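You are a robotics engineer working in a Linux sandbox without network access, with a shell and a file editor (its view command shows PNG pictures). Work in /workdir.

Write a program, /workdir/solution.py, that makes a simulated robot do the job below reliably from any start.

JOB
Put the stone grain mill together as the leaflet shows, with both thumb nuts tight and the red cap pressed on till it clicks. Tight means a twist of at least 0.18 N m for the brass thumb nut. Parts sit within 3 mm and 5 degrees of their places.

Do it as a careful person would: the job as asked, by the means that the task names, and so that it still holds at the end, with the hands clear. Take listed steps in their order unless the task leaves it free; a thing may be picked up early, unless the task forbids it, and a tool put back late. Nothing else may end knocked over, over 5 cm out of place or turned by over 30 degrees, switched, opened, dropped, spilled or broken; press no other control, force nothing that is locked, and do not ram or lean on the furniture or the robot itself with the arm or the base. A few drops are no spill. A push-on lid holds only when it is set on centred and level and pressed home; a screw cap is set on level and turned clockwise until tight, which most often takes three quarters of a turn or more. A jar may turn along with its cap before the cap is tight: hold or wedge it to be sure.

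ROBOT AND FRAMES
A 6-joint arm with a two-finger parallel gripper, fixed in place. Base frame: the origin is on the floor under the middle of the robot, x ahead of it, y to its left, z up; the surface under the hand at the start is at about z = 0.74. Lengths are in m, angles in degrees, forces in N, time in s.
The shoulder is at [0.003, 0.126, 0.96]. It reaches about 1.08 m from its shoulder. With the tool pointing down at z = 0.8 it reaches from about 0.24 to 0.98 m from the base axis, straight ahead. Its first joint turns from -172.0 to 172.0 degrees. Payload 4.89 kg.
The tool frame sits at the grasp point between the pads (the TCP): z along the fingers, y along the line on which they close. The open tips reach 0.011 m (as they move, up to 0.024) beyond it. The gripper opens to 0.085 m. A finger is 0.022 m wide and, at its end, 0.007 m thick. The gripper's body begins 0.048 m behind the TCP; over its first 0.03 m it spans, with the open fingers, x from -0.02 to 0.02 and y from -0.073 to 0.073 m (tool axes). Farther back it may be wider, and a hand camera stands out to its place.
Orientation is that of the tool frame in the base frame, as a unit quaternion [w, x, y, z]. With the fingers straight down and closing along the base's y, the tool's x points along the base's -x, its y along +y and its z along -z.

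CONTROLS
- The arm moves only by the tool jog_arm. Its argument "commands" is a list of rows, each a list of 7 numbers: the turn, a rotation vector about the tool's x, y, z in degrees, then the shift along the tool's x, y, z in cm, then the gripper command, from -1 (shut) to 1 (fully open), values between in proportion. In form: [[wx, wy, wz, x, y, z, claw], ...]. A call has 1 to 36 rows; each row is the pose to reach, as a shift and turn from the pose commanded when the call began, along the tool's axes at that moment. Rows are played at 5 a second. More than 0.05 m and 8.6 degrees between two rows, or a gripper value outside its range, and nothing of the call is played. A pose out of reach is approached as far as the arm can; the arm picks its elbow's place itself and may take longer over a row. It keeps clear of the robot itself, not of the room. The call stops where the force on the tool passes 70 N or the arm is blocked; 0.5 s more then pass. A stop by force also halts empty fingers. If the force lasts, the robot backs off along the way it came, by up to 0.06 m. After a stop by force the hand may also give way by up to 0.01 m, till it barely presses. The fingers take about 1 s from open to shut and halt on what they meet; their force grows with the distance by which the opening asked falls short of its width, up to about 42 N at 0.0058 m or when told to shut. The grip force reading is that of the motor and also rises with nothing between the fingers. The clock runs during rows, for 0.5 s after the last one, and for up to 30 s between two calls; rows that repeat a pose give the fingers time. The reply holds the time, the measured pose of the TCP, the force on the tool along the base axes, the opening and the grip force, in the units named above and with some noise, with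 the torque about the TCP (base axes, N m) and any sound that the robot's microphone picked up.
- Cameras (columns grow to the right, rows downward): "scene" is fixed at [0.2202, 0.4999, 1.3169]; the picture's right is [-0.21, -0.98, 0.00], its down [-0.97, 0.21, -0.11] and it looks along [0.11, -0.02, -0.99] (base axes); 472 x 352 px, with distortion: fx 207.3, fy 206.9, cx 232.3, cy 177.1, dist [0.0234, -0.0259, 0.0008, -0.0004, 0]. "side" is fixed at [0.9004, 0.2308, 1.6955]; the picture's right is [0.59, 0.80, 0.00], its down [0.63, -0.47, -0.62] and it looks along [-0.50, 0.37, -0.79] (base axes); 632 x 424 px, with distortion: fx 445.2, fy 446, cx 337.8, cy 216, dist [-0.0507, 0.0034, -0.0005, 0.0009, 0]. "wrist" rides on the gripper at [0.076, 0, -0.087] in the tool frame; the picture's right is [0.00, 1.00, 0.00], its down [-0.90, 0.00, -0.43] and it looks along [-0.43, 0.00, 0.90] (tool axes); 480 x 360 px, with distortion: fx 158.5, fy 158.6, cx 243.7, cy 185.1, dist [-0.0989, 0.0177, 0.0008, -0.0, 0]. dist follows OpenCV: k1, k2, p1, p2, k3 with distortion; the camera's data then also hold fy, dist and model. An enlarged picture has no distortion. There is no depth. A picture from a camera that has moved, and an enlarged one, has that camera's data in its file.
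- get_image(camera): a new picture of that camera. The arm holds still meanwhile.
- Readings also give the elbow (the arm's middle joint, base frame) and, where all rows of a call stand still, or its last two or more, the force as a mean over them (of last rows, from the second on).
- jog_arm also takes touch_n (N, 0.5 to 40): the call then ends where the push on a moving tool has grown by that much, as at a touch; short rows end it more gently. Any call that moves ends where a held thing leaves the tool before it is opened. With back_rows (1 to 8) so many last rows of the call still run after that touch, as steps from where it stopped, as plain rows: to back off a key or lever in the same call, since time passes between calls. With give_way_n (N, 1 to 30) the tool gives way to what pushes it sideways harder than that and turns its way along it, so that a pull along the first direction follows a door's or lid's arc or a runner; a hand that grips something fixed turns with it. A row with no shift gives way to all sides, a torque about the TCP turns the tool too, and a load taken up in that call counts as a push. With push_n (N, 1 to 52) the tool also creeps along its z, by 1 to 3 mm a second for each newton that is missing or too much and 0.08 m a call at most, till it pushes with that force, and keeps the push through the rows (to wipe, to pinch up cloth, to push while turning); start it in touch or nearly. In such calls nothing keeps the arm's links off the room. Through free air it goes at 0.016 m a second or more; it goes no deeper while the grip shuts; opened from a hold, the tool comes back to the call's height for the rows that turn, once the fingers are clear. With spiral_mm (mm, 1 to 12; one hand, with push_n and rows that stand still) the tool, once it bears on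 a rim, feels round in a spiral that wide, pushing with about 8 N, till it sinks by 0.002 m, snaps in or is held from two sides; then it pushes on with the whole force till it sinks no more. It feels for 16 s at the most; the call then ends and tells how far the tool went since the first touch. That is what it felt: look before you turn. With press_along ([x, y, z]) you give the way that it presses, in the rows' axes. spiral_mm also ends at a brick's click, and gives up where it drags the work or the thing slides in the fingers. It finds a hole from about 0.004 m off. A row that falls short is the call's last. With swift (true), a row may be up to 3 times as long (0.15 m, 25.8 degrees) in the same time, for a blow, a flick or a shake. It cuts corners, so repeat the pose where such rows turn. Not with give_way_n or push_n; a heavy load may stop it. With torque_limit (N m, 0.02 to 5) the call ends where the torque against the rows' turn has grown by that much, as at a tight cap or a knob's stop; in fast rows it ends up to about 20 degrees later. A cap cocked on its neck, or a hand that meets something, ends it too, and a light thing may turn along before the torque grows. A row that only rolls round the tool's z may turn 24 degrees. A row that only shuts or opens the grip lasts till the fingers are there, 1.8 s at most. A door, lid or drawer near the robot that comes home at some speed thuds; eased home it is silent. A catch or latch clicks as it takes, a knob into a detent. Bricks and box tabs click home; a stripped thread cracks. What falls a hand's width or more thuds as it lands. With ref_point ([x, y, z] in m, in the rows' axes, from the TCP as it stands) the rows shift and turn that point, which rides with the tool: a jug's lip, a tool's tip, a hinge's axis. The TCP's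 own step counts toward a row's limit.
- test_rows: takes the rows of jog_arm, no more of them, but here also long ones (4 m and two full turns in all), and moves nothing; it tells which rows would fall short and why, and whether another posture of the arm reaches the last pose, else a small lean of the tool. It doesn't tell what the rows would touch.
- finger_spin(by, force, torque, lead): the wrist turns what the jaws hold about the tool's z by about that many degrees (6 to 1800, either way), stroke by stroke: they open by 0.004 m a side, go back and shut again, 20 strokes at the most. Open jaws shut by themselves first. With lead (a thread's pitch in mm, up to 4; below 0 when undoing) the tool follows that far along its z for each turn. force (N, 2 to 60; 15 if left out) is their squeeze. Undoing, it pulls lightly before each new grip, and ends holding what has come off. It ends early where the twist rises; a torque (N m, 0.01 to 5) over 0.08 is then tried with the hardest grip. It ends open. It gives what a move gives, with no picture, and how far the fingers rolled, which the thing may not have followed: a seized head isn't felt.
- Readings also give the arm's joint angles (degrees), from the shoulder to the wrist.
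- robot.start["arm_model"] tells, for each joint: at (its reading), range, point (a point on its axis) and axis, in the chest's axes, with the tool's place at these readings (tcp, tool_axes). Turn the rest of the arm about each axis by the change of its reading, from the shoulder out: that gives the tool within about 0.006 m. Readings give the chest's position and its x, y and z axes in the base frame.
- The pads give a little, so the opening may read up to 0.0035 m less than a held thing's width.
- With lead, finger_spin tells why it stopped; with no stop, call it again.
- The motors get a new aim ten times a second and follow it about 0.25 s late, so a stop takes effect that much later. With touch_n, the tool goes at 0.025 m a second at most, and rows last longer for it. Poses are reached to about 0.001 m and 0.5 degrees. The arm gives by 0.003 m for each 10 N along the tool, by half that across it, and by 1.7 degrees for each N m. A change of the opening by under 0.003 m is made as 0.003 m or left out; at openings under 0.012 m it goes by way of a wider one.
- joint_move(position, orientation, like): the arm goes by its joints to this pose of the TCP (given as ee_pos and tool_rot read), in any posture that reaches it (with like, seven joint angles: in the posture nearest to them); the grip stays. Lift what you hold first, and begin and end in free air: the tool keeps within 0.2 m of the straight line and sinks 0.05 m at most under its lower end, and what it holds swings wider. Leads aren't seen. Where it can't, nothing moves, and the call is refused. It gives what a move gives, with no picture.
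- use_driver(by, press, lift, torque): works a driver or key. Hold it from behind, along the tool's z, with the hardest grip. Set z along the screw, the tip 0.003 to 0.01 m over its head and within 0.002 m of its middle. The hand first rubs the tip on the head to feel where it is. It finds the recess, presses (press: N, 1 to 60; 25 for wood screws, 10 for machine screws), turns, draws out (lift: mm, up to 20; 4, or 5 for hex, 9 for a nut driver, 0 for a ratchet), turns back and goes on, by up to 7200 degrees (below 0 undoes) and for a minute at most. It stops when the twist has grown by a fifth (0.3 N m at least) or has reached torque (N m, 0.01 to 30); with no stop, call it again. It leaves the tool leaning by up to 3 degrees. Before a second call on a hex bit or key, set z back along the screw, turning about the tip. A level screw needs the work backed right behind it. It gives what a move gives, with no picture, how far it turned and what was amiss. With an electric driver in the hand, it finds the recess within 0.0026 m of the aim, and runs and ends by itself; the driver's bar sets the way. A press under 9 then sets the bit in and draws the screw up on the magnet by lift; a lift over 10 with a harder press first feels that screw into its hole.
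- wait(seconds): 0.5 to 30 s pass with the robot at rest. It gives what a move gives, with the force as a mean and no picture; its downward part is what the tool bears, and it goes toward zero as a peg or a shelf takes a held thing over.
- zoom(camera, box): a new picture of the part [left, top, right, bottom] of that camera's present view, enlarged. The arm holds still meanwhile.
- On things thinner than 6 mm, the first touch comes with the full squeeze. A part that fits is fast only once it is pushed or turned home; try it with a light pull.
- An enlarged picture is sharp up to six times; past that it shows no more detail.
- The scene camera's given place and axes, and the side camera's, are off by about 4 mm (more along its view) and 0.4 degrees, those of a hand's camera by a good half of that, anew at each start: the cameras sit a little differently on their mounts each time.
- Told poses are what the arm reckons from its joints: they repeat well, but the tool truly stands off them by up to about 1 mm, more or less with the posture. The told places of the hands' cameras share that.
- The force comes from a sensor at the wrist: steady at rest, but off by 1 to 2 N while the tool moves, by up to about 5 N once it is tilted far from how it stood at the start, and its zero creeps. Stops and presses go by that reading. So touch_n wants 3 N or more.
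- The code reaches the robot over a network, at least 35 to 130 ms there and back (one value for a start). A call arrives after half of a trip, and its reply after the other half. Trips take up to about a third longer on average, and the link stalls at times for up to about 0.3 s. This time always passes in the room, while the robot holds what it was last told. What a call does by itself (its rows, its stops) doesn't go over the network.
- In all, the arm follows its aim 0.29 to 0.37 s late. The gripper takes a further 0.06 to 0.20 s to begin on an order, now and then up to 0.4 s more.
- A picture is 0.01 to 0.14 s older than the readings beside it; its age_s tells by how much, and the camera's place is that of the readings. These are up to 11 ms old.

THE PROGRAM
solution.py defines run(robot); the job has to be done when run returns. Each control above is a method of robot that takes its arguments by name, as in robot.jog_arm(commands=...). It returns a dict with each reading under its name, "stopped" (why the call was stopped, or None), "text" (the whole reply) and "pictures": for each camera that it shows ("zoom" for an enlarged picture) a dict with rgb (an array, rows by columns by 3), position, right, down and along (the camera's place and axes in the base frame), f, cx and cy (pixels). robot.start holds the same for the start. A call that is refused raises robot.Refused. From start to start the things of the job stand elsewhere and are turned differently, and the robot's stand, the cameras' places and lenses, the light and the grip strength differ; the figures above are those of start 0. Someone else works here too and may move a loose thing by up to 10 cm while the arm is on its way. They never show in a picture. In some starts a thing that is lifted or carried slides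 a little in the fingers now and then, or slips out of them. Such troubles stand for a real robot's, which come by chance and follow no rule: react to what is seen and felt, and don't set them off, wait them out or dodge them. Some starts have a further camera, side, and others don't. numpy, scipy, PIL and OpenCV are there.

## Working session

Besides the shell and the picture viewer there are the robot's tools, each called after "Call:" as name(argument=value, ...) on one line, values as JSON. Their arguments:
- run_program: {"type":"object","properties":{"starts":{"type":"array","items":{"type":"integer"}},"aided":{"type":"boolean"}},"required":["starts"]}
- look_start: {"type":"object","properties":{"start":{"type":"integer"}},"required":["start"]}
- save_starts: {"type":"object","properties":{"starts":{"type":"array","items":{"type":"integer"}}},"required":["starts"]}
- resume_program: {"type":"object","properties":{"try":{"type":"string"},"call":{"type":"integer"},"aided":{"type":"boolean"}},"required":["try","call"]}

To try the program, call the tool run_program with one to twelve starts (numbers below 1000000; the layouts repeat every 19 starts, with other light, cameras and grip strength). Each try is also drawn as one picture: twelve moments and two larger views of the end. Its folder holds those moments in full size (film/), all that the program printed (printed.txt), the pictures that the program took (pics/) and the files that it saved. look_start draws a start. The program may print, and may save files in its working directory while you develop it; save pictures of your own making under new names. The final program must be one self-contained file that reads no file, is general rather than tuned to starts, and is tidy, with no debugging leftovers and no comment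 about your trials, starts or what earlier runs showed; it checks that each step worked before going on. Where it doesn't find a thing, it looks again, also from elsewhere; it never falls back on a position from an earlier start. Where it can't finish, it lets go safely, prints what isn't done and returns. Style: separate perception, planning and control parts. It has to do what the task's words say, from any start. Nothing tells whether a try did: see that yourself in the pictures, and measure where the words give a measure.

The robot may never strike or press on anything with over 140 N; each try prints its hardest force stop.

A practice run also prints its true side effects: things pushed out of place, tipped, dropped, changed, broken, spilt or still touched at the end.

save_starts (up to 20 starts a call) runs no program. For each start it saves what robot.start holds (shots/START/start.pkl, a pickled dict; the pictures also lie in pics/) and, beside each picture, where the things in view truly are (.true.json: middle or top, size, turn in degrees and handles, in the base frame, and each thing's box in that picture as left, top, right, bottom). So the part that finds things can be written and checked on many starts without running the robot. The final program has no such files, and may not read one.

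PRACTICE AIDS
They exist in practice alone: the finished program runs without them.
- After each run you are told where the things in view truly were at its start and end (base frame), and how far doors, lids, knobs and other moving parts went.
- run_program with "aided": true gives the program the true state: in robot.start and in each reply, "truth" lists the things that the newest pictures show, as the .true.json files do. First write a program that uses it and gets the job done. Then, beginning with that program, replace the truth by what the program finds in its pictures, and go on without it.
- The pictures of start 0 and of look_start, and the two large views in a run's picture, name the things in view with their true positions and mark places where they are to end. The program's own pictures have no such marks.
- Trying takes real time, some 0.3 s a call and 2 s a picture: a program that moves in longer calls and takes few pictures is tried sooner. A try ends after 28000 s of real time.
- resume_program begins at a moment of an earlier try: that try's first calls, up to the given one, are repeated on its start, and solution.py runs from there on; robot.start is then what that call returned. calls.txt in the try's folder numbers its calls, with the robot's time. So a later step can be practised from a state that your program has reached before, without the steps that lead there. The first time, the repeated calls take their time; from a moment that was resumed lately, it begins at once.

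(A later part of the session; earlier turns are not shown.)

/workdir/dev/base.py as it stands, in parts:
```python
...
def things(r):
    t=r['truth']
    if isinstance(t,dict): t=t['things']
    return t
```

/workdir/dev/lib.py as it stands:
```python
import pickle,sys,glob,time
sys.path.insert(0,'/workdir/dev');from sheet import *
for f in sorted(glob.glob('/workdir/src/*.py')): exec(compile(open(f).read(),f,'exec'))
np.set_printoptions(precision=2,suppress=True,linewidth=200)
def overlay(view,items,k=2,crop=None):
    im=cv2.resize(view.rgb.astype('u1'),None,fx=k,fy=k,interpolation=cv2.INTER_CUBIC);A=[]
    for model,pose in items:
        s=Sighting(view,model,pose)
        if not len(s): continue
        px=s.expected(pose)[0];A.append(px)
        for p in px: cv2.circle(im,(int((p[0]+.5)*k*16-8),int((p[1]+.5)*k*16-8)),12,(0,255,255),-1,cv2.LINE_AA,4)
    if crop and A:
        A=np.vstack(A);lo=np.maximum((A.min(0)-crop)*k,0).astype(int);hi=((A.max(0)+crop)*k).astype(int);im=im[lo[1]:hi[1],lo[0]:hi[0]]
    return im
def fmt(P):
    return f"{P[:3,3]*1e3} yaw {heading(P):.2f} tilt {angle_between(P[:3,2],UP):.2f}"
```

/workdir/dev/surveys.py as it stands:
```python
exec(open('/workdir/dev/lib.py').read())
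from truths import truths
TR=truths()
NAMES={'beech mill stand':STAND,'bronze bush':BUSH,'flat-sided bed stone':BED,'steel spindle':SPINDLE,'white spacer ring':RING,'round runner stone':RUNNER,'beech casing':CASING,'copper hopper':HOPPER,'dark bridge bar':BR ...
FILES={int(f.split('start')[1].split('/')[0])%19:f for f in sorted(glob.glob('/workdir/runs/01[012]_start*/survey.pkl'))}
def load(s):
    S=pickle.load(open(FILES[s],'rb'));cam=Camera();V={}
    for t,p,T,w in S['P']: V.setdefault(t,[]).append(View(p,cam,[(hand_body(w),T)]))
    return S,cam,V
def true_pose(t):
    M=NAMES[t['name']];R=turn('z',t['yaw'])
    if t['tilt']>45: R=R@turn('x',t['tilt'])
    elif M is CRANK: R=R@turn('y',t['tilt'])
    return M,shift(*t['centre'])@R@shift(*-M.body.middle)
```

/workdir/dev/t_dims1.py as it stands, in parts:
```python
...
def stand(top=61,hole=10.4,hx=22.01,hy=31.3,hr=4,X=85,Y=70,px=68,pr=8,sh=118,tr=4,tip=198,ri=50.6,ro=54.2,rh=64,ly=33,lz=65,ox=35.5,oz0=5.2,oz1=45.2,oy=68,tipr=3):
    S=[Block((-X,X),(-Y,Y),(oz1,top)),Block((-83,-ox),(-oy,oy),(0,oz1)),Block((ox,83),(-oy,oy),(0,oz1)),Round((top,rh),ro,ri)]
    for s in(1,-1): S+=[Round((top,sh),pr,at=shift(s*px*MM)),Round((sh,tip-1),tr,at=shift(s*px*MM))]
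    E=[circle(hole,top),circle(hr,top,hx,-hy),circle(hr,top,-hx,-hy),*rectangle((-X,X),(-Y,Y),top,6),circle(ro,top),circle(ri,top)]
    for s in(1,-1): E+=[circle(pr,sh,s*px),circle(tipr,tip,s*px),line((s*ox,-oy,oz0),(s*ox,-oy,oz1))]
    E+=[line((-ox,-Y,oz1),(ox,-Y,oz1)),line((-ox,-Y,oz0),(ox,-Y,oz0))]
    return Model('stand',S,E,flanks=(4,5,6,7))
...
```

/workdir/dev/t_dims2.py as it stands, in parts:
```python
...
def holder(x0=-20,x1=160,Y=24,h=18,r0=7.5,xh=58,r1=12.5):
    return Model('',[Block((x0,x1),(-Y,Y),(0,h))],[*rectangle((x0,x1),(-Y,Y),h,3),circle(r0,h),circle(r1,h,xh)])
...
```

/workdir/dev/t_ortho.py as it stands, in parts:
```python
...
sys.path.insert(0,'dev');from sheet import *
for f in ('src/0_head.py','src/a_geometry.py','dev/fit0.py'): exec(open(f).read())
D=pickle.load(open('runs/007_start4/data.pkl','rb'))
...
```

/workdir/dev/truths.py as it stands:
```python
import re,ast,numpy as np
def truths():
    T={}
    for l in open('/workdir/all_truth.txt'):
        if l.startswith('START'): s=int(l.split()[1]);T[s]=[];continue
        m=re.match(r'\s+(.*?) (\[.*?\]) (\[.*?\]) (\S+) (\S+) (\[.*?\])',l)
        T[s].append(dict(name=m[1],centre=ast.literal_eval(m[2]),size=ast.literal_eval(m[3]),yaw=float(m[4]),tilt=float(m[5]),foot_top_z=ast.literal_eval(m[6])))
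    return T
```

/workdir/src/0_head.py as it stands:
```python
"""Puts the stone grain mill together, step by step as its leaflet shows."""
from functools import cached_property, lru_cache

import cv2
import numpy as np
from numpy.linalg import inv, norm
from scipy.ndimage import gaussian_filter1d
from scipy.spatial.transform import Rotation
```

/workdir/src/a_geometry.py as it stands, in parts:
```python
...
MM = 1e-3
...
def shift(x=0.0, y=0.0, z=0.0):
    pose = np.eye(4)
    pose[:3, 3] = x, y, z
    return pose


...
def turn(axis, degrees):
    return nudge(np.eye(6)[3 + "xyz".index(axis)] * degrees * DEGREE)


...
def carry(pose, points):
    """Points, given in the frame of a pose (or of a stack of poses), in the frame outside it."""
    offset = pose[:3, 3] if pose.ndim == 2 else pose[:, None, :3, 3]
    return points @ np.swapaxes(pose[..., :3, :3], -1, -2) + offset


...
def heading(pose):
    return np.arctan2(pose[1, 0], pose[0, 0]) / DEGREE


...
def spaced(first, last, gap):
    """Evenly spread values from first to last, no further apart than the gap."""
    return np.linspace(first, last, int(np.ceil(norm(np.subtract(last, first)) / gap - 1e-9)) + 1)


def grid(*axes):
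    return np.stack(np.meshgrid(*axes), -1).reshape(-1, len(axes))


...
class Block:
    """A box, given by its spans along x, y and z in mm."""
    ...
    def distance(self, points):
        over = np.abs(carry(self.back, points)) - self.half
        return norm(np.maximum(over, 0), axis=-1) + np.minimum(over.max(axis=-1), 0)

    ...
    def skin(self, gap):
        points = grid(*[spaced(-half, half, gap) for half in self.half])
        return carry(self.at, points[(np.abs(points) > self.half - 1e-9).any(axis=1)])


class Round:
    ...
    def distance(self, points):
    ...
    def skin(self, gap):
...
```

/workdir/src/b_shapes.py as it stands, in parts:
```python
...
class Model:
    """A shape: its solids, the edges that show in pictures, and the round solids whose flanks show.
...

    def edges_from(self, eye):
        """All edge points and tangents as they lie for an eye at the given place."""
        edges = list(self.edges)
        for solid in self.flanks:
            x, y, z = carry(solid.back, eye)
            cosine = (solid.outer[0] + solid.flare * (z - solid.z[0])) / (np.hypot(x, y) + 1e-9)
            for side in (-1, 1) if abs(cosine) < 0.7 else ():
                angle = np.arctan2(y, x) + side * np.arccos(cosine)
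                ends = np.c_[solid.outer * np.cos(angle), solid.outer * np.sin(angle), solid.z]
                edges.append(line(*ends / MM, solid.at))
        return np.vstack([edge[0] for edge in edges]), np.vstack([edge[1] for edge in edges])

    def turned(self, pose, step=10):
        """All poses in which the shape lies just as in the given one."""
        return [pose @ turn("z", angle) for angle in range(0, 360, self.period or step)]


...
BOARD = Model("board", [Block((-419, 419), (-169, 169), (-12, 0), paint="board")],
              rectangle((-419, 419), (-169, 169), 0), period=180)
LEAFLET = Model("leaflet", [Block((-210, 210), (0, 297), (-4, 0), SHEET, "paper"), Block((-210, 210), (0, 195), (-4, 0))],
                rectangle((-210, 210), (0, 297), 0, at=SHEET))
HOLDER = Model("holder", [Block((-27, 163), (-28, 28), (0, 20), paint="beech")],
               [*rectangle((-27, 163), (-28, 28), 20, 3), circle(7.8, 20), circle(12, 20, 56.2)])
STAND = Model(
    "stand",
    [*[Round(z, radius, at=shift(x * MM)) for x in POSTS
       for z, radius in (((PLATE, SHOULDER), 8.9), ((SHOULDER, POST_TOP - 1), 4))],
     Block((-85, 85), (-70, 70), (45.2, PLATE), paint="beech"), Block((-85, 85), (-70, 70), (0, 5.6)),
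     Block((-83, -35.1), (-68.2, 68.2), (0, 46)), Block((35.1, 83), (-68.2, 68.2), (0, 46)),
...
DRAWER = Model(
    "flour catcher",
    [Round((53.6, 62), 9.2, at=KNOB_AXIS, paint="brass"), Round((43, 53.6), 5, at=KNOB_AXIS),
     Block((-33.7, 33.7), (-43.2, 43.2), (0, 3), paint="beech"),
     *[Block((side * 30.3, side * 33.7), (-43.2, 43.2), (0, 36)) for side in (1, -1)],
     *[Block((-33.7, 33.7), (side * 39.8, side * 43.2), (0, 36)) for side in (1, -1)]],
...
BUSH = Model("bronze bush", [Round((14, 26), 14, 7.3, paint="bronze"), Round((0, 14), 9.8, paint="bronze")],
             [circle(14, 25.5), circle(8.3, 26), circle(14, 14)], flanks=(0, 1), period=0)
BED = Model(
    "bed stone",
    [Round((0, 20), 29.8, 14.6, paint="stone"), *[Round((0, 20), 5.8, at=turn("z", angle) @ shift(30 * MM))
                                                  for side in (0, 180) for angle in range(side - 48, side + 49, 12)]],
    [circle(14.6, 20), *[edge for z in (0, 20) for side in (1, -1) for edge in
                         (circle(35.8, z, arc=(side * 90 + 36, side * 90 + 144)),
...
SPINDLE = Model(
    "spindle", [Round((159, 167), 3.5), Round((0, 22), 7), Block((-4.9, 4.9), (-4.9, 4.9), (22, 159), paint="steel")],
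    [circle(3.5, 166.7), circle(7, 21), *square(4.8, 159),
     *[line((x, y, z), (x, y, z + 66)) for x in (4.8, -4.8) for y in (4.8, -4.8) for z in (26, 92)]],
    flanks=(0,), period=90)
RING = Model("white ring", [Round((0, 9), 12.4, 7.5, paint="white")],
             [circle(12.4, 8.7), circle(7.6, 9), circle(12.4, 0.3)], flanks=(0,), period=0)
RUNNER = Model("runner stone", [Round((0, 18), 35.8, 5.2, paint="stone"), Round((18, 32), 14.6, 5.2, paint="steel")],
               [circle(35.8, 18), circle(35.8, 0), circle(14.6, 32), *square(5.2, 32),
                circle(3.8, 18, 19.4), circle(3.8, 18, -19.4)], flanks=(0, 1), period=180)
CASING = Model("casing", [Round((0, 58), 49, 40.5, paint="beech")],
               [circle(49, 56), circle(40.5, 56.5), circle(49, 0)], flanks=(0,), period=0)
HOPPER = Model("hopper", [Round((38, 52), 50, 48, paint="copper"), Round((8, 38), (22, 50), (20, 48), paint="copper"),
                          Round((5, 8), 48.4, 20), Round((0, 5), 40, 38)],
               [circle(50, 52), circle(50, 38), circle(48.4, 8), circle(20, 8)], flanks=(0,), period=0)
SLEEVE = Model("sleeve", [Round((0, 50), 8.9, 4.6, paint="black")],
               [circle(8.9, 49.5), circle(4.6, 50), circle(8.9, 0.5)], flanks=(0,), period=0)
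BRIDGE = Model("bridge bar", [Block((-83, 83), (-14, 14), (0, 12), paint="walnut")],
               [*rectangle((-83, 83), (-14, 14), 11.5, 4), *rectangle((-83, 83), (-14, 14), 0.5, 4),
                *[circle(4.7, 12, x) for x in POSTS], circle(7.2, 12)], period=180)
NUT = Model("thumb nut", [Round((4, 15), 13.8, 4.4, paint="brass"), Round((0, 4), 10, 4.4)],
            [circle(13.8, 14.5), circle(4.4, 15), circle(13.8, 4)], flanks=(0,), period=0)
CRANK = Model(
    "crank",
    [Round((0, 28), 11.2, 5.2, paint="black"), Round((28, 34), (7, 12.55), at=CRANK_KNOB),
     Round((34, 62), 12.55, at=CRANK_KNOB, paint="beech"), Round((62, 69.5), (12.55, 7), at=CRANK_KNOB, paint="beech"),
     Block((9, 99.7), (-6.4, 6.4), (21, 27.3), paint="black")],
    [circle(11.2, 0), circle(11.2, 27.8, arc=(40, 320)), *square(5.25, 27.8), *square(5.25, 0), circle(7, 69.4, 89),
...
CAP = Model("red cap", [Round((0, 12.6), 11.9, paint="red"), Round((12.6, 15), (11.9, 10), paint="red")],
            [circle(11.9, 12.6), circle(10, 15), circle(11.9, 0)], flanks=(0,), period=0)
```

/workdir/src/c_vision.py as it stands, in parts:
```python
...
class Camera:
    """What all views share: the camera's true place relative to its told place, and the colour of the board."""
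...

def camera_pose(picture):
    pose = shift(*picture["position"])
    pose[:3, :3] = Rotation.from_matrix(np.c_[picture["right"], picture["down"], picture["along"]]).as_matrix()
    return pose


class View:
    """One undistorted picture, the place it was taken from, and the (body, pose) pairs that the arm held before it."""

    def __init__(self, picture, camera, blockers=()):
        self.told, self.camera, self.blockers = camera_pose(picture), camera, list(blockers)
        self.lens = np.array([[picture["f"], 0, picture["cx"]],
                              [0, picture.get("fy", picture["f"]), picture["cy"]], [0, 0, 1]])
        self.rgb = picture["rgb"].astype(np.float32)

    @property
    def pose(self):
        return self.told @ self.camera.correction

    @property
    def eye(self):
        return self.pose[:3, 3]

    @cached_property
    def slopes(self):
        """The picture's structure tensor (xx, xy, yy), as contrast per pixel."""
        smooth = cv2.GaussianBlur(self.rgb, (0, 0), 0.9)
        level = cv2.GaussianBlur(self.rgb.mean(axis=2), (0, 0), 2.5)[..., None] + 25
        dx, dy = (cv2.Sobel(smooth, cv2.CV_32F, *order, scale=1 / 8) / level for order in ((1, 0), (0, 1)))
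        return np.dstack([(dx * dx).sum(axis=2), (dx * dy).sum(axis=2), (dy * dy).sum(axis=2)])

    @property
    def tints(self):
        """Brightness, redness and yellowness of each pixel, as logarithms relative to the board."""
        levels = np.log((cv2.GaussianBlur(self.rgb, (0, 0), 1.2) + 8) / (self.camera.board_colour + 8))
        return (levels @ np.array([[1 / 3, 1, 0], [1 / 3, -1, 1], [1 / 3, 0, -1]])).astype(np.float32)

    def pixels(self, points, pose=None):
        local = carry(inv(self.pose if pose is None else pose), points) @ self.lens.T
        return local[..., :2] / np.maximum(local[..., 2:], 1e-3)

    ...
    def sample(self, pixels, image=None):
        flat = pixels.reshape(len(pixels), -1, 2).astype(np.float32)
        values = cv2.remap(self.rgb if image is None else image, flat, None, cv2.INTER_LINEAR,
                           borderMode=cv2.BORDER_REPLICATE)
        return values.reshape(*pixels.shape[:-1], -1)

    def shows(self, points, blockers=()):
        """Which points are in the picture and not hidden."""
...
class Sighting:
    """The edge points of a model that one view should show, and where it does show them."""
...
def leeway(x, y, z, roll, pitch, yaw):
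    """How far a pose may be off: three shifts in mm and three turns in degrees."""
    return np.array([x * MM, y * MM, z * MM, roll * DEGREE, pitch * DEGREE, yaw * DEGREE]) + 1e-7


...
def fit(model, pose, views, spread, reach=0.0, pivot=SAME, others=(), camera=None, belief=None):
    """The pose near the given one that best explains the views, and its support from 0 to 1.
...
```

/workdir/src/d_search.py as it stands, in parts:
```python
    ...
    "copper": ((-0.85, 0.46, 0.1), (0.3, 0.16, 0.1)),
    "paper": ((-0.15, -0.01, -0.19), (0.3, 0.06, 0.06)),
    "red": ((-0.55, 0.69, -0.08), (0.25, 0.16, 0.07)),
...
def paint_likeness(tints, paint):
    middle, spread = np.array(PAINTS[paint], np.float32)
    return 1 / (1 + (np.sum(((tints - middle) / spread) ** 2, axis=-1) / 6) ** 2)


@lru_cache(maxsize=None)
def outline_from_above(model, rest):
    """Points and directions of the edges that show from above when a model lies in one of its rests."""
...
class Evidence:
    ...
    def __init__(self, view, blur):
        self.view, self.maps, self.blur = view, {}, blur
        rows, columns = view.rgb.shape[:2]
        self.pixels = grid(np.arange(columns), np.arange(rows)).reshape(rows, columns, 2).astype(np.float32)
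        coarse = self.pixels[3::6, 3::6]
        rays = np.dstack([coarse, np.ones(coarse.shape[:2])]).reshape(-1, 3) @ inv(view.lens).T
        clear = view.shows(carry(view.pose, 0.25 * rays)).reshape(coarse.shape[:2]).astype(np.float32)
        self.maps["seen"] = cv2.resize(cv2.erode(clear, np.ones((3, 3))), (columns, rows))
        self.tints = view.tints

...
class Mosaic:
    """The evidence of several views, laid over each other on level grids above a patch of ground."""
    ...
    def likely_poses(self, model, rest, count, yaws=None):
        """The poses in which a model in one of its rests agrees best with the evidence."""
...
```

View /workdir/m1.png

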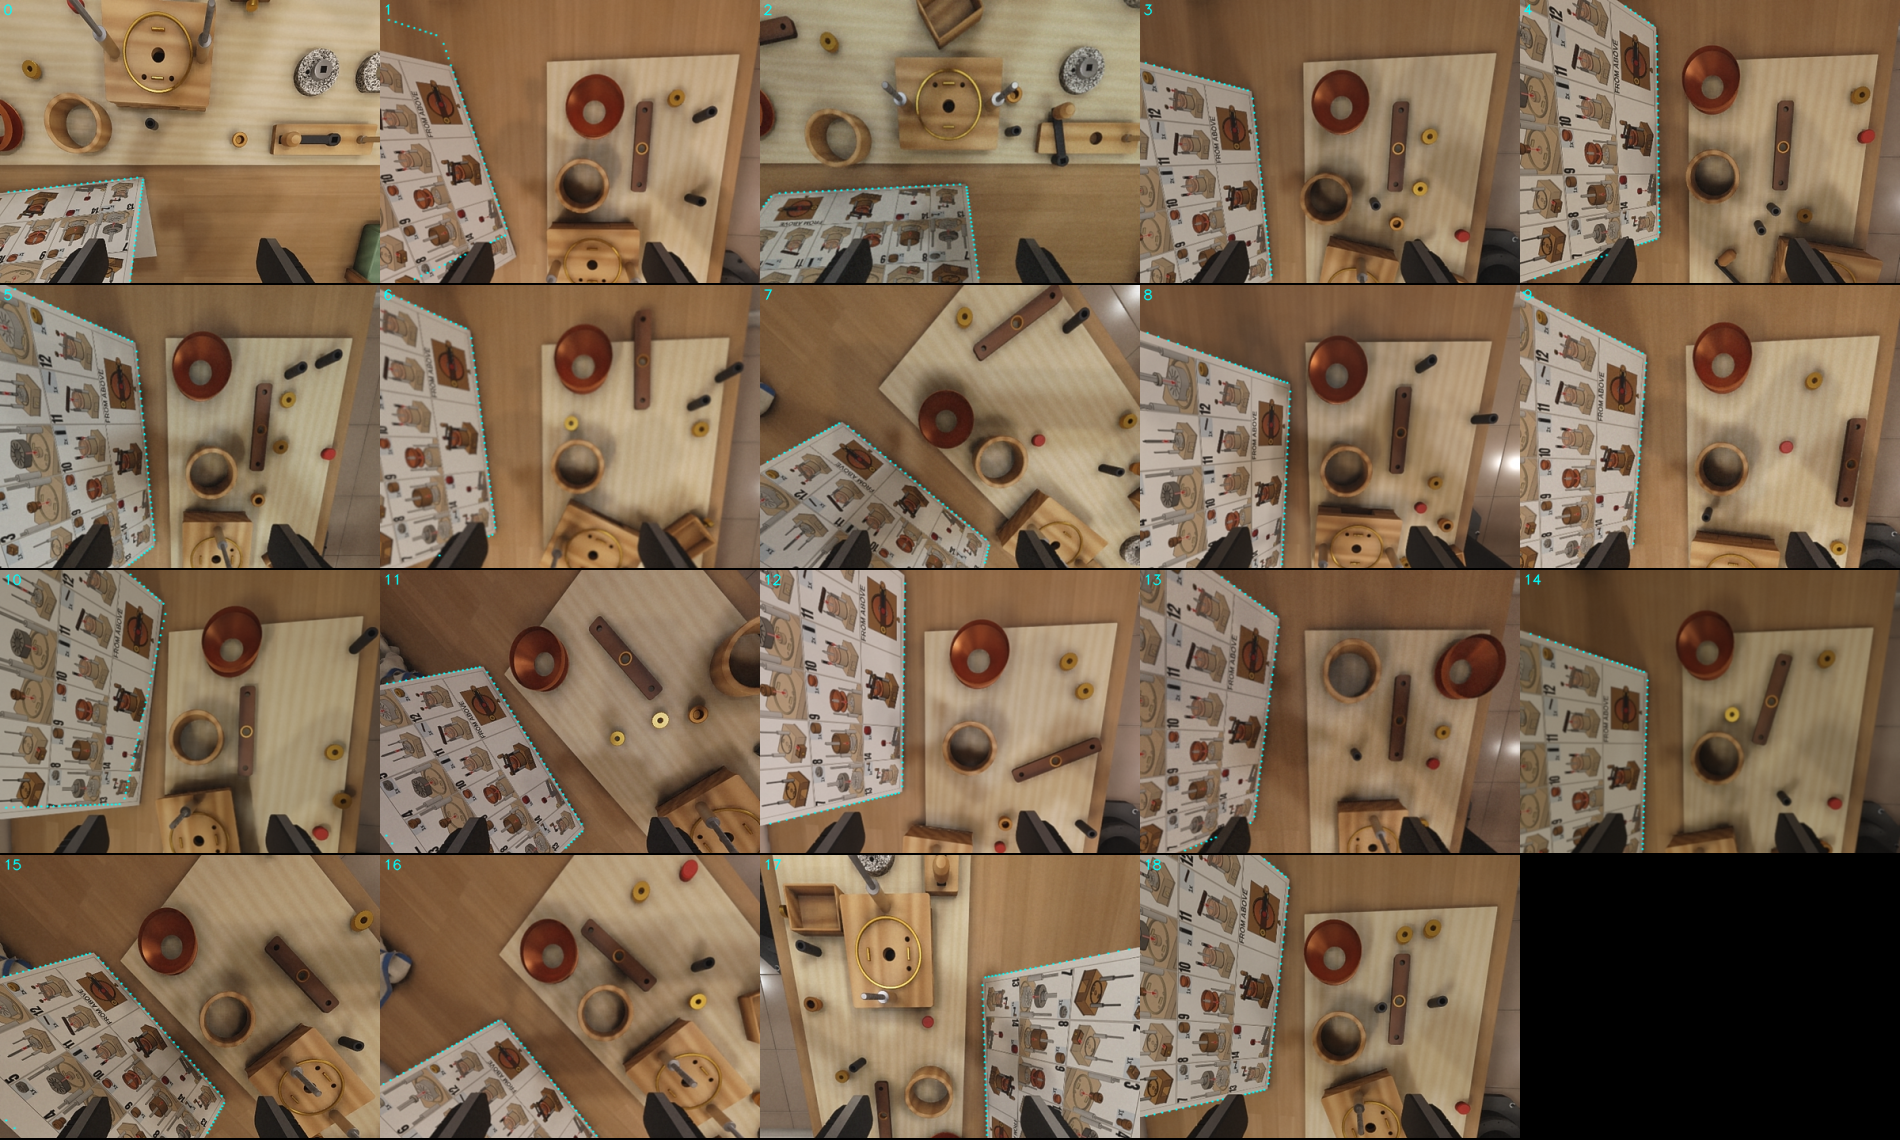

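```bash
cd /workdir && python3 - <<'EOF'
p='src/d_search.py';s=open(p).read()
s=s.replace('"paper": ((-0.15, -0.01, -0.19), (0.3, 0.06, 0.06))','"paper": ((0.05, -0.09, -0.17), (0.25, 0.05, 0.04))')
s=s.replace('''@lru_cache(maxsize=None)
def outline_from_above''','''def paint_support(model, pose, views, others=()):
    """From 0 to 1: how well the views show the model's paints where the pose puts them."""
    likeness = [np.zeros(1)]
    for paint, points in model.dabs:
        points = carry(pose, points)
        for view in views:
            shown = points[view.shows(points, [(model.body, pose), *others])]
            if len(shown):
                likeness.append(paint_likeness(view.sample(view.pixels(shown), view.tints), paint))
    return np.concatenate(likeness).mean()


@lru_cache(maxsize=None)
def outline_from_above''')
open(p,'w').write(s)
p='src/c_vision.py';s=open(p).read()
s=s.replace('''    @property
    def tints(self):
        """Brightness, redness and yellowness of each pixel, as logarithms relative to the board."""
        levels = np.log((cv2.GaussianBlur(self.rgb, (0, 0), 1.2) + 8) / (self.camera.board_colour + 8))
        return (levels @ np.array([[1 / 3, 1, 0], [1 / 3, -1, 1], [1 / 3, 0, -1]])).astype(np.float32)
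''','''    @cached_property
    def _tints(self):
        return tint(cv2.GaussianBlur(self.rgb, (0, 0), 1.2))

    def tints(self, pixels=None):
        """The tints of the picture, or of some pixels in it, relative to the board's."""
        return (self._tints if pixels is None else self.sample(pixels, self._tints)) - tint(self.camera.board_colour)
''')
s=s.replace('''def camera_pose(picture):''','''def tint(colours):
    """Brightness, redness and yellowness, as logarithms."""
    return (np.log(colours + 8) @ np.array([[1 / 3, 1, 0], [1 / 3, -1, 1], [1 / 3, 0, -1]])).astype(np.float32)


def camera_pose(picture):''')
open(p,'w').write(s)
p='src/d_search.py';s=open(p).read()
s=s.replace('view.sample(view.pixels(shown), view.tints)','view.tints(view.pixels(shown))').replace('self.tints = view.tints','self.tints = view.tints()')
open(p,'w').write(s)
p='src/b_shapes.py';s=open(p).read()
s=s.replace('''    def edges_from(self, eye):''','''    @cached_property
    def dabs(self):
        """(paint, points) pairs that cover the painted solids."""
        return [(solid.paint, solid.skin(self.body.radius / 9)) for solid in self.body.solids if solid.paint]

    def edges_from(self, eye):''')
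open(p,'w').write(s)
EOF
cat > dev/t_find.py <<'EOF'
exec(open('/workdir/dev/surveys.py').read())
cal=pickle.load(open('dev/cal_all.pkl','rb'))
def err(M,P,Q):
    if M.period==0 and abs(Q[2,2])>.9: return norm(P[:2,3]-Q[:2,3])*1e3
    X=M.body.skin(.02);return min(norm(carry(P2,X)-carry(Q,X),axis=1).max() for P2 in M.turned(P))*1e3
for s in map(int,sys.argv[1:]):
    S,cam,V=load(s);cam.correction,cam.board_colour,B,P=cal[s];t0=time.time();T=[true_pose(t) for t in TR[s]]
    W=V['survey']+V['back'];c=B[:3,3]
    m=Mosaic(W,c[:2]-[.47,.22],c[:2]+[.47,.24],B[2,3]);others=[]
    for M in (STAND,HOLDER,CASING,HOPPER,DRAWER,BRIDGE,BED,RUNNER,CRANK,SLEEVE,BUSH,NUT,RING,CAP):
        t1=time.time();R=[]
        for rest in range(len(M.rests)):
            for k,Q in enumerate(m.likely_poses(M,rest,5)):
                Q,sup=fit(M,Q,W,leeway(3,3,1,.5,.5,5),reach=.004,others=others,pivot=shift(*M.body.middle))
                e=min([err(M,Q,Qt) for Mt,Qt in T if Mt is M] or [0])
                R.append((np.nan_to_num(sup),paint_support(M,Q,W,others),e,k,Q))
        R.sort(key=lambda r:-r[0]*r[1])
        if M is STAND: others=[(M.body,R[0][4])]
        print(s,M.name[:8].ljust(8),'%.1fs'%(time.time()-t1),' | '.join('%.2f %.2f e%.1f #%d'%r[:4] for r in R[:4]))
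EOF
python3 dev/t_find.py 0 4
```

```text
0 stand    2.8s 0.73 0.77 e1.0 #0 | 0.68 0.77 e221.0 #1 | 0.40 0.73 e23.8 #2 | 0.39 0.73 e25.2 #4
0 holder   1.4s 0.59 0.68 e0.0 #0 | 0.46 0.68 e0.0 #1 | 0.40 0.65 e0.0 #2 | 0.41 0.63 e0.0 #3
0 casing   0.3s 0.71 0.62 e0.6 #0 | 0.00 0.00 e179.9 #1 | 0.00 0.00 e179.3 #2
0 hopper   0.4s 0.83 0.80 e0.4 #0
0 flour ca 1.7s 0.69 0.70 e1.9 #0 | 0.63 0.60 e124.9 #4 | 0.46 0.66 e21.8 #3 | 0.43 0.61 e17.9 #2
0 bridge b 0.8s 0.79 0.74 e1.5 #0 | 0.43 0.73 e9.6 #1 | 0.39 0.65 e19.5 #2 | 0.39 0.50 e355.2 #4
0 bed ston 0.7s 0.72 0.77 e1.9 #0 | 0.70 0.77 e2.7 #4 | 0.58 0.85 e154.9 #1 | 0.59 0.78 e33.7 #3
0 runner s 0.9s 0.70 0.73 e1.2 #0 | 0.65 0.73 e42.6 #2 | 0.62 0.72 e45.4 #1 | 0.60 0.73 e20.5 #4
0 crank    4.6s 0.73 0.65 e2.4 #0 | 0.44 0.58 e493.4 #4 | 0.45 0.55 e480.6 #0 | 0.45 0.55 e465.9 #2
0 sleeve   0.3s 0.88 0.57 e0.9 #1 | 0.86 0.55 e0.6 #0 | 0.39 0.67 e327.7 #2 | 0.32 0.46 e237.4 #4
0 bronze b 0.3s 0.77 0.64 e0.8 #0 | 0.67 0.56 e398.5 #3 | 0.44 0.71 e83.4 #1 | 0.44 0.48 e423.6 #2
0 thumb nu 0.3s 0.77 0.82 e1.1 #0 | 0.75 0.75 e0.9 #1 | 0.68 0.48 e297.4 #2 | 0.34 0.38 e143.5 #3
0 white ri 0.3s 0.80 0.48 e1.3 #0 | 0.42 0.41 e154.3 #3 | 0.37 0.44 e123.1 #2 | 0.40 0.40 e158.4 #1
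0 red cap  0.3s 0.81 0.59 e0.6 #0 | 0.49 0.14 e65.6 #2 | 0.63 0.11 e66.8 #3 | 0.47 0.14 e120.3 #1
4 stand    2.5s 0.71 0.78 e2.4 #0 | 0.65 0.78 e221.3 #1 | 0.42 0.75 e221.2 #2 | 0.41 0.75 e24.1 #3
4 holder   1.4s 0.68 0.80 e0.0 #0 | 0.47 0.74 e0.0 #1 | 0.47 0.74 e0.0 #4 | 0.43 0.80 e0.0 #2
4 casing   0.2s 0.71 0.62 e2.1 #0 | 0.00 0.19 e304.2 #1
4 hopper   0.3s 0.79 0.89 e2.7 #0
4 flour ca 1.5s 0.73 0.63 e1.4 #0 | 0.64 0.54 e124.4 #3 | 0.53 0.59 e18.2 #1 | 0.39 0.66 e273.5 #2
4 bridge b 0.8s 0.81 0.65 e2.9 #0 | 0.48 0.67 e11.8 #1 | 0.49 0.62 e8.4 #2 | 0.33 0.57 e33.6 #3
4 bed ston 0.7s 0.73 0.78 e2.0 #0 | 0.70 0.78 e3.4 #2 | 0.58 0.89 e156.6 #1 | 0.57 0.89 e123.0 #3
4 runner s 0.9s 0.70 0.76 e1.9 #0 | 0.65 0.76 e43.1 #2 | 0.62 0.76 e45.6 #1 | 0.60 0.76 e24.2 #4
4 crank    5.0s 0.73 0.73 e2.6 #0 | 0.41 0.57 e66.1 #0 | 0.36 0.48 e512.4 #4 | 0.29 0.57 e494.3 #4
4 sleeve   0.4s 0.84 0.71 e1.9 #0 | 0.85 0.66 e1.9 #1 | 0.30 0.61 e453.1 #3 | 0.28 0.38 e450.3 #2
4 bronze b 0.4s 0.74 0.68 e2.0 #0 | 0.65 0.59 e546.5 #3 | 0.39 0.77 e168.0 #2 | 0.54 0.54 e413.3 #4
4 thumb nu 0.3s 0.73 0.79 e2.3 #0 | 0.75 0.75 e1.9 #1 | 0.65 0.45 e313.2 #2 | 0.35 0.41 e277.6 #3
4 white ri 0.3s 0.83 0.44 e1.4 #0 | 0.38 0.46 e184.1 #3 | 0.41 0.40 e207.8 #2 | 0.38 0.43 e112.0 #1
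4 red cap  0.3s 0.74 0.71 e1.8 #0 | 0.42 0.17 e158.9 #1 | 0.48 0.14 e170.3 #2 | 0.77 0.07 e626.8 #3
```

```bash
cd /workdir && python3 - <<'EOF'
p='src/0_head.py';s=open(p).read()
s=s.replace('from functools import','from collections import namedtuple\nfrom functools import')
open(p,'w').write(s)
p='src/b_shapes.py';s=open(p).read()
s=s.replace('''HOLDER = Model(''','''# The table top, and the space beside and behind the board that is left to other things.
TABLE = Model("table", [Block((-900, 900), (-200, 460), (-60, -11)), Block((-900, 900), (450, 500), (0, 900)),
                        Block((-900, -500), (-200, 460), (-11, 110)), Block((520, 900), (-200, 460), (-11, 70)),
                        Block((-900, -280), (240, 460), (-11, 110))], [])
HOLDER = Model(''')
open(p,'w').write(s)
EOF
cat > src/e_scene.py <<'EOF'
# ======================================================================================
# Perception: what stands where
# ======================================================================================

class Thing:
    """Something in the room. Its pose is kept relative to what bears it: the room (None), the stand or the arm."""

    def __init__(self, model):
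        self.model, self.local, self.bearer, self.missing = model, None, None, True

    @property
    def pose(self):
        return self.local if self.bearer is None else self.bearer.pose @ self.local

    @property
    def middle(self):
        return carry(self.pose, self.model.body.middle)

    def put(self, pose, bearer=None):
        self.local, self.bearer, self.missing = pose if bearer is None else inv(bearer.pose) @ pose, bearer, False


def solids_of(things):
    return [(thing.model.body, thing.pose) for thing in things]


class Find(namedtuple("Find", "model pose edges paint")):
    """A fitted pose, and how well the pictures bear out its edges and its paints."""

    @property
    def sure(self):
        return self.edges > 0.53 and self.paint > 0.25

    @property
    def score(self):
        return np.nan_to_num(self.edges) + 0.3 * self.paint


def best_of(finds):
    return max(finds, key=lambda find: find.score)


def examine(model, pose, views, spreads, reach=0.0, pivot=None, others=(), belief=None):
    """Fit a model with the first of the spreads, or with a later, looser one that does clearly better."""
    pivot = shift(*model.body.middle) if pivot is None else pivot
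    best, support = None, np.nan
    for spread in spreads:
        fitted, edges = fit(model, pose, views, spread, reach, pivot, others, belief=belief)
        if best is None or edges > support + 0.025:
            best, support = fitted, edges
    return Find(model, best, support, paint_support(model, best, views, others))


class Scene:
    """The things of the job, as last seen."""

    RESTING = leeway(4, 4, 0.8, 0.3, 0.3, 5), leeway(4, 4, 4, 4, 4, 5)

    def __init__(self):
        self.camera = Camera()
        self.fixtures = self.board, self.table, self.leaflet = Thing(BOARD), Thing(TABLE), Thing(LEAFLET)
        self.stand, self.holder = Thing(STAND), Thing(HOLDER)
        self.parts = [Thing(model) for model in (DRAWER, BUSH, BED, SPINDLE, RING, RUNNER, CASING, HOPPER,
                                                 SLEEVE, SLEEVE, BRIDGE, NUT, NUT, CRANK, CAP)]

    @property
    def ground(self):
        return self.board.pose[2, 3]

    @property
    def loose(self):
        """The things that stand by themselves, found or not."""
        return [thing for thing in (self.stand, self.holder, *self.parts) if thing.bearer is None]

    @property
    def missing(self):
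        return [thing for thing in self.loose if thing.missing]

    @property
    def mill(self):
        return [self.stand, *[part for part in self.parts if part.bearer is self.stand]]

    def standing(self, *without):
        """Everything with a known place that isn't in the hand."""
        return [thing for thing in (*self.fixtures, self.stand, self.holder, *self.parts)
                if not thing.missing and thing.bearer in (None, self.stand) and thing not in without]

    def hiding(self, *without):
        return solids_of(self.standing(self.board, self.table, *without))

    def find_board(self, views, base, height):
        """Look for the board all round the robot's base. Its y is made to point away from the robot."""
        mosaic = Mosaic(views, base[:2] - 1.1, base[:2] + 1.1, height, cell=6 * MM)
        find = best_of([examine(BOARD, pose, views, [leeway(10, 10, 3, 0, 0, 3)], 10 * MM)
                        for pose in mosaic.likely_poses(BOARD, 0, 4)])
        if find.edges > 0.45 and find.paint > 0.3:
            self._set_board(max(BOARD.turned(find.pose), key=lambda pose: pose[:3, 1] @ (pose[:3, 3] - base)))

    def _set_board(self, pose):
        self.board.put(pose)
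        self.table.put(pose)

    def refit_board(self, views, z_spread):
        """Correct the board's pose, and take its colour as the measure for all others."""
        self._set_board(fit(BOARD, self.board.pose, views, leeway(8, 8, z_spread, 0, 0, 2), 10 * MM)[0])
        points = carry(self.board.pose, grid(spaced(-0.4, 0.4, 0.02), spaced(-0.15, 0.15, 0.02), [0]))
        colours = [view.sample(view.pixels(points))[view.shows(points)] for view in views]
        self.camera.board_colour = np.median(np.vstack(colours), axis=0)

    def find_leaflet(self, views):
        behind, yaw = carry(self.board.pose, np.array([0, 0.3, -7 * MM])), heading(self.board.pose)
        mosaic = Mosaic(views, behind[:2] - 0.7, behind[:2] + 0.7, behind[2], cell=5 * MM)
        find = best_of([examine(LEAFLET, pose, views, [leeway(12, 12, 2, 0, 0, 5)], 15 * MM)
                        for pose in mosaic.likely_poses(LEAFLET, 0, 12, (yaw - 40, yaw + 40))])
        if find.edges > 0.6:
            self.leaflet.put(find.pose)

    def calibrate(self, views):
        """Find the camera's true place, the stand's front and the board's height from views all round the stand."""
        for reach in (8 * MM, 0.0):
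            pose, _ = fit(STAND, self.stand.pose, views, leeway(6, 6, 6, 0.1, 0.1, 2), reach, camera=self.camera)
            find = best_of([examine(STAND, pose @ turn("z", yaw), views, [leeway(2, 2, 2, 0.1, 0.1, 1)])
                            for yaw in (0, 180)])
            self.stand.put(find.pose)
        if find.sure:
            self._set_board(shift(z=find.pose[2, 3] - self.ground) @ self.board.pose)
        self.stand.missing = not find.sure

    def search(self, views, around, span, things):
        """Look for the missing ones of the things within `span` (along x and y) of a point."""
        mosaic = Mosaic(views, around[:2] - span, around[:2] + span, self.ground)
        others, finds = self.hiding(self.holder), []
        for model in dict.fromkeys(thing.model for thing in things):
            poses = [pose for rest in range(len(model.rests)) for pose in mosaic.likely_poses(model, rest, 5)]
            if model is SPINDLE and not self.holder.missing:
                poses = [self.holder.pose @ shift(z=4 * MM) @ turn("z", yaw) for yaw in (0, 22, 45, 67)]
            finds += [examine(model, pose, views, self.RESTING, 4 * MM, others=others) for pose in poses]
        for find in sorted(finds, key=lambda find: -find.score):
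            wanted = [thing for thing in things if thing.missing and thing.model is find.model]
            if wanted and find.sure and self._has_room(find):
                wanted[0].put(find.pose)

    def _has_room(self, find):
        """Whether a find is clear of the things already known; the holder's holes may take a part."""
        points = carry(find.pose, find.model.body.skin(5 * MM))
        known = self.hiding(self.holder) if find.model in (SPINDLE, CRANK) else self.hiding()
        return all(np.mean(body.distance(carry(inv(pose), points), 0) < 0) < 0.03 and
                   norm(carry(pose, body.middle) - points.mean(axis=0)) > 8 * MM for body, pose in known)

    def confirm(self, thing, views, reach=6 * MM):
        """Correct the pose of a loose thing from new views; it counts as missing if they show it elsewhere."""
        others = self.hiding(thing, self.holder)
        find = examine(thing.model, thing.pose, views, self.RESTING, reach, others=others)
        if find.sure:
            thing.put(find.pose)
        thing.missing = not find.sure
        return find.sure

    def review(self, view, around):
        """Mark as missing the loose things near a point that the view should show plainly, and doesn't."""
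        for thing in self.loose:
            if not thing.missing and norm((thing.middle - around)[:2]) < 0.22 and thing is not self.holder:
                model, others = thing.model, self.hiding(thing, self.holder)
                if len(Sighting(view, model, thing.pose, others)) > 0.35 * sum(len(edge[0]) for edge in model.edges):
                    find = examine(model, thing.pose, [view], [leeway(2, 2, 1, 0.3, 0.3, 2)], 3 * MM, others=others)
                    thing.missing = find.edges < 0.42 or find.paint < 0.15
EOF
cat > dev/t_scene.py <<'EOF'
exec(open('/workdir/dev/surveys.py').read())
def err(M,P,Q):
    if M.period==0 and abs(Q[2,2])>.9: return norm(P[:2,3]-Q[:2,3])*1e3
    X=M.body.skin(.02);return min(norm(carry(P2,X)-carry(Q,X),axis=1).max() for P2 in M.turned(P))*1e3
LOG=[]
_ex=examine
def examine(*a,**k):
    f=_ex(*a,**k);LOG.append(f);return f
for s in map(int,sys.argv[1:]):
    S,cam,V=load(s);t0=time.time();T=[true_pose(t) for t in TR[s]];LOG.clear()
    sc=Scene();sc.camera=cam;W=V['survey']+V['back']
    sc.find_board(V['wide'],np.array([.06,0,.96]),.75);bb=best_of(LOG);sc.refit_board(W,5)
    c=sc.board.pose[:3,3];span=np.array([.48,.25])
    sc.search(W,c,span,[sc.stand]);sc.calibrate(V['cal']);fl=[round(f.edges,2) for f in LOG[-2:]];sc.refit_board(W,0)
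    sc.find_leaflet(V['back']+V['wide'])
    sc.search(W,c,span,[sc.holder]);sc.search(W,c,span,sc.missing)
    o=[]
    for t in [sc.leaflet]+sc.loose:
        if t.missing: o.append(t.model.name+' MISSING '+str([(round(f.edges,2),round(f.paint,2)) for f in LOG if f.model is t.model]));continue
        f=[f for f in LOG if f.pose is t.local][0];e=min([err(M,t.pose,Q) for M,Q in T if M is t.model] or [0])
        o.append('%s %.2f/%.2f%s'%(t.model.name.split()[-1][:4],f.edges,f.paint,' E%.0f'%e if e>3.5 else ''))
    print(s,'%.0fs'%(time.time()-t0),'board %.2f/%.2f'%bb[2:],fl,'holder',np.round((inv(sc.board.pose)@sc.holder.pose)[:2,3]*1e3) if not sc.holder.missing else None,', '.join(o),flush=True)
    pickle.dump([(t.local) for t in (*sc.fixtures,sc.stand,sc.holder,*sc.parts)],open(f'dev/scene{s}.pkl','wb'))
EOF
export OMP_NUM_THREADS=1 OPENBLAS_NUM_THREADS=1; (timeout 560 python3 dev/t_scene.py 0 1 2 3 4 5 6 7 8 9 > /tmp/a.txt 2>&1 &  timeout 560 python3 dev/t_scene.py 10 11 12 13 14 15 16 17 18 > /tmp/b.txt 2>&1; wait); cat /tmp/a.txt /tmp/b.txt
```

```text
0 26s board 0.70/0.69 [0.72, 0.66] holder [-338.  120.] leaf 0.80/0.66, stan 0.72/0.71, hold 0.59/0.68, catc 0.68/0.71, bush 0.77/0.64, ston 0.73/0.77, spindle MISSING [(0.63, np.float64(0.09)), (0.63, np.float64(0.1)), (0.62, np.float64(0.1)), (0.64, np.float64(0.09))], ring 0.80/0.49, ston 0.70/0.72, casi 0.70/0.62, hopp 0.82/0.79, slee 0.88/0.57, slee 0.86/0.54, bar 0.79/0.74, nut 0.77/0.83, nut 0.74/0.76, cran 0.73/0.65 E4, cap 0.81/0.59
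1 26s board 0.71/0.69 [0.73, 0.67] holder [-338.  120.] leaf 0.67/0.60, stan 0.73/0.73, hold 0.59/0.68, catc 0.71/0.73, bush 0.74/0.59, ston 0.67/0.78, spindle MISSING [(0.6, np.float64(0.09)), (0.6, np.float64(0.11)), (0.58, np.float64(0.11)), (0.6, np.float64(0.09))], ring 0.75/0.59, ston 0.66/0.74, casi 0.71/0.53, hopp 0.81/0.75, slee 0.84/0.59, slee 0.84/0.42, bar 0.78/0.68, nut 0.74/0.73, nut 0.73/0.73, cran 0.68/0.56 E4, cap 0.80/0.58
2 25s board 0.68/0.65 [0.7, 0.65] holder [-338.  120.] leaf 0.80/0.71, stan 0.70/0.74, hold 0.65/0.70, catc 0.69/0.70, bush 0.73/0.64, ston 0.68/0.77, spindle MISSING [(0.59, np.float64(0.1)), (0.58, np.float64(0.11)), (0.58, np.float64(0.1)), (0.59, np.float64(0.1))], ring 0.81/0.69, ston 0.67/0.77, casi 0.69/0.64, hopp 0.78/0.83, slee 0.82/0.65, slee 0.81/0.65, bar 0.77/0.62, nut 0.75/0.69, nut 0.75/0.61, cran 0.70/0.64, cap 0.79/0.64
3 26s board 0.72/0.69 [0.7, 0.66] holder [-338.  120.] leaf 0.82/0.66, stan 0.70/0.73, hold 0.60/0.72, catc 0.71/0.67, bush 0.75/0.74, ston 0.70/0.80, spindle MISSING [(0.65, np.float64(0.1)), (0.64, np.float64(0.1)), (0.63, np.float64(0.1)), (0.64, np.float64(0.1))], ring 0.76/0.65, ston 0.68/0.78, casi 0.72/0.65, hopp 0.82/0.83, slee 0.85/0.65, slee 0.84/0.67, bar 0.81/0.57, nut 0.77/0.79, nut 0.77/0.78, cran 0.71/0.64, cap 0.78/0.64
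4 25s board 0.67/0.69 [0.74, 0.68] holder [-338.  120.] leaf 0.80/0.60, stan 0.74/0.82, hold 0.68/0.80, catc 0.73/0.63, bush 0.74/0.68, ston 0.73/0.78, spindle MISSING [(0.62, np.float64(0.08)), (0.62, np.float64(0.09)), (0.62, np.float64(0.09)), (0.63, np.float64(0.08))], ring 0.83/0.44, ston 0.70/0.76, casi 0.71/0.62, hopp 0.79/0.89, slee 0.84/0.71, slee 0.85/0.66, bar 0.81/0.65, nut 0.75/0.75, nut 0.73/0.79, cran 0.73/0.73, cap 0.74/0.72
5 26s board 0.69/0.64 [0.71, 0.65] holder [-338.  120.] leaf 0.79/0.62, stan 0.71/0.68, hold 0.66/0.66, catc 0.65/0.72, bush 0.72/0.64, ston 0.70/0.81, spindle MISSING [(0.58, np.float64(0.09)), (0.59, np.float64(0.1)), (0.58, np.float64(0.1)), (0.58, np.float64(0.09))], ring 0.75/0.67, ston 0.68/0.80, casi 0.71/0.58, hopp 0.81/0.82, slee 0.84/0.70, slee 0.84/0.69, bar 0.80/0.63, nut 0.76/0.73, nut 0.71/0.75, cran 0.75/0.72, cap 0.73/0.64
6 25s board 0.55/0.65 [0.69, 0.64] holder [-338.  120.] leaf 0.72/0.58, stan 0.69/0.82, hold 0.60/0.69, catc 0.65/0.57, bush 0.67/0.61, ston 0.68/0.75, spindle MISSING [(0.58, np.float64(0.06)), (0.58, np.float64(0.07)), (0.56, np.float64(0.06)), (0.57, np.float64(0.06))], ring 0.75/0.45, ston 0.65/0.70, casi 0.65/0.54, hopp 0.79/0.80, slee 0.81/0.53, slee 0.79/0.49, bar 0.74/0.73, nut 0.73/0.72, nut 0.64/0.63, cran 0.69/0.59, cap 0.76/0.58
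7 26s board 0.74/0.68 [0.7, 0.64] holder [-338.  120.] leaf 0.80/0.63, stan 0.70/0.82, hold 0.58/0.72, catc 0.73/0.71, bush 0.75/0.65, ston 0.66/0.68, spindle MISSING [(0.59, np.float64(0.07)), (0.57, np.float64(0.07)), (0.56, np.float64(0.07)), (0.59, np.float64(0.07))], ring 0.77/0.41, ston 0.65/0.68, casi 0.69/0.57, hopp 0.79/0.83, slee 0.86/0.55, slee 0.83/0.54, bar 0.79/0.65, nut 0.72/0.76, nut 0.74/0.69, cran 0.72/0.62, cap 0.80/0.59
8 26s board 0.69/0.69 [0.72, 0.67] holder [-338.  120.] leaf 0.85/0.73, stan 0.72/0.70, hold 0.71/0.75, catc 0.67/0.63, bush 0.74/0.69, ston 0.72/0.79, spindle MISSING [(0.58, np.float64(0.12)), (0.57, np.float64(0.12)), (0.57, np.float64(0.12)), (0.58, np.float64(0.12))], ring 0.80/0.50, ston 0.67/0.71, casi 0.69/0.63, hopp 0.78/0.81, slee 0.83/0.69, slee 0.81/0.71, bar 0.80/0.55, nut 0.74/0.70, nut 0.72/0.66, cran 0.72/0.80, cap 0.78/0.59
9 25s board 0.65/0.70 [0.73, 0.67] holder [-28. 141.] leaf 0.79/0.58, stan 0.73/0.78, hold 0.69/0.55, catc 0.67/0.76, bush 0.76/0.65, ston 0.69/0.77, spindle MISSING [(0.22, np.float64(0.1)), (0.21, np.float64(0.09)), (0.2, np.float64(0.09)), (0.19, np.float64(0.09))], ring 0.74/0.60, ston 0.67/0.72, casi 0.71/0.59, hopp 0.81/0.77, slee 0.83/0.56, slee 0.83/0.53, bar 0.80/0.69, nut 0.75/0.78, nut 0.75/0.64, cran 0.71/0.55, cap 0.79/0.57
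10 27s board 0.67/0.66 [0.71, 0.65] holder [-338.  120.] leaf 0.78/0.56, stan 0.71/0.82, hold 0.56/0.71, catc 0.71/0.71, bush 0.73/0.70, ston 0.68/0.77, spindle MISSING [(0.63, np.float64(0.08)), (0.64, np.float64(0.08)), (0.54, np.float64(0.08)), (0.62, np.float64(0.08))], ring 0.74/0.53, ston 0.68/0.71, casi 0.89/0.68 E185, hopp 0.78/0.85, slee 0.84/0.49, slee 0.81/0.55, bar 0.75/0.67, nut 0.76/0.80, nut 0.69/0.74, cran 0.70/0.59, cap 0.78/0.60
11 24s board 0.68/0.63 [0.72, 0.67] holder [-338.  120.] leaf 0.83/0.63, stan 0.72/0.77, hold 0.70/0.79, catc 0.72/0.69, bush 0.75/0.68, ston 0.69/0.69, spindle MISSING [(0.58, np.float64(0.09)), (0.55, np.float64(0.08)), (0.49, np.float64(0.09)), (0.57, np.float64(0.09))], ring 0.82/0.54, ston 0.68/0.73, casi 0.66/0.60, hopp 0.80/0.85, slee 0.84/0.71, slee 0.84/0.65, bar 0.81/0.59, nut 0.78/0.72, nut 0.80/0.59, cran 0.72/0.71, cap 0.81/0.65
12 25s board 0.68/0.66 [0.68, 0.64] holder [-338.  120.] leaf 0.78/0.61, stan 0.68/0.79, hold 0.69/0.80, catc 0.67/0.71, bush 0.70/0.73, ston 0.68/0.75, spindle MISSING [(0.61, np.float64(0.08)), (0.61, np.float64(0.08)), (0.59, np.float64(0.08)), (0.61, np.float64(0.08))], ring 0.76/0.56, ston 0.67/0.71, casi 0.68/0.61, hopp 0.81/0.79, slee 0.85/0.56, slee 0.81/0.59, bar 0.82/0.68, nut 0.72/0.77, nut 0.72/0.73, cran 0.72/0.67, cap 0.77/0.59
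13 26s board 0.67/0.66 [0.69, 0.64] holder [-338.  120.] leaf 0.83/0.73, stan 0.69/0.72, hold 0.70/0.74, catc 0.68/0.69, bush 0.73/0.65, ston 0.72/0.79, spindle MISSING [(0.58, np.float64(0.09)), (0.58, np.float64(0.1)), (0.58, np.float64(0.1)), (0.57, np.float64(0.09))], ring 0.80/0.63, ston 0.65/0.75, casi 0.67/0.61, hopp 0.74/0.85, slee 0.84/0.64, slee 0.82/0.66, bar 0.80/0.61, nut 0.74/0.69, nut 0.75/0.57, cran 0.64/0.70 E8, cap 0.77/0.60
14 26s board 0.68/0.69 [0.68, 0.63] holder [-338.  120.] leaf 0.77/0.62, stan 0.68/0.88, hold 0.56/0.72, catc 0.66/0.74, bush 0.69/0.64, ston 0.68/0.84, spindle MISSING [(0.58, np.float64(0.09)), (0.59, np.float64(0.1)), (0.58, np.float64(0.1)), (0.58, np.float64(0.09))], ring 0.75/0.72, ston 0.67/0.78, casi 0.64/0.65, hopp 0.75/0.86, slee 0.83/0.63, slee 0.83/0.58, bar 0.75/0.72, nut 0.70/0.66, nut 0.66/0.75, cran 0.65/0.63, cap 0.75/0.62
15 26s board 0.69/0.66 [0.72, 0.67] holder [-338.  120.] leaf 0.83/0.68, stan 0.72/0.76, hold 0.67/0.71, catc 0.75/0.66, bush 0.76/0.68, ston 0.72/0.77, spindle MISSING [(0.63, np.float64(0.1)), (0.62, np.float64(0.11)), (0.61, np.float64(0.11)), (0.63, np.float64(0.1))], ring 0.82/0.46, ston 0.70/0.74, casi 0.82/0.73 E194, hopp 0.81/0.82, slee 0.88/0.66, slee 0.84/0.72, bar 0.82/0.56, nut 0.69/0.74, nut 0.69/0.64, cran 0.71/0.71, cap 0.79/0.69
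16 26s board 0.75/0.70 [0.69, 0.64] holder [-338.  120.] leaf 0.79/0.68, stan 0.69/0.72, hold 0.57/0.69, catc 0.68/0.72, bush 0.73/0.68, ston 0.69/0.80, spindle MISSING [(0.61, np.float64(0.14)), (0.62, np.float64(0.14)), (0.6, np.float64(0.14)), (0.61, np.float64(0.13))], ring 0.76/0.70, ston 0.67/0.80, casi 0.70/0.66, hopp 0.81/0.82, slee 0.85/0.63, slee 0.84/0.63, bar 0.79/0.61, nut 0.74/0.81, nut 0.73/0.78, cran 0.67/0.66, cap 0.78/0.64
17 26s board 0.74/0.71 [0.72, 0.66] holder [-338.  120.] leaf 0.81/0.67, stan 0.72/0.73, hold 0.59/0.69, catc 0.73/0.72, bush 0.72/0.61, ston 0.70/0.80, spindle MISSING [(0.62, np.float64(0.12)), (0.63, np.float64(0.14)), (0.62, np.float64(0.14)), (0.62, np.float64(0.12))], ring 0.79/0.65, ston 0.69/0.73, casi 0.69/0.66, hopp 0.80/0.87, slee 0.85/0.68, slee 0.85/0.66, bar 0.82/0.58, nut 0.74/0.69, nut 0.72/0.67, cran 0.69/0.67, cap 0.79/0.57
18 25s board 0.72/0.70 [0.72, 0.66] holder [-338.  120.] leaf 0.76/0.58, stan 0.72/0.74, hold 0.70/0.76, catc 0.70/0.75, bush 0.79/0.63, ston 0.69/0.77, spindle MISSING [(0.62, np.float64(0.08)), (0.62, np.float64(0.08)), (0.6, np.float64(0.08)), (0.62, np.float64(0.08))], ring 0.77/0.61, ston 0.68/0.72, casi 0.71/0.58, hopp 0.82/0.76, slee 0.82/0.66, slee 0.83/0.54, bar 0.80/0.69, nut 0.75/0.79, nut 0.71/0.79, cran 0.72/0.62, cap 0.76/0.65
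```

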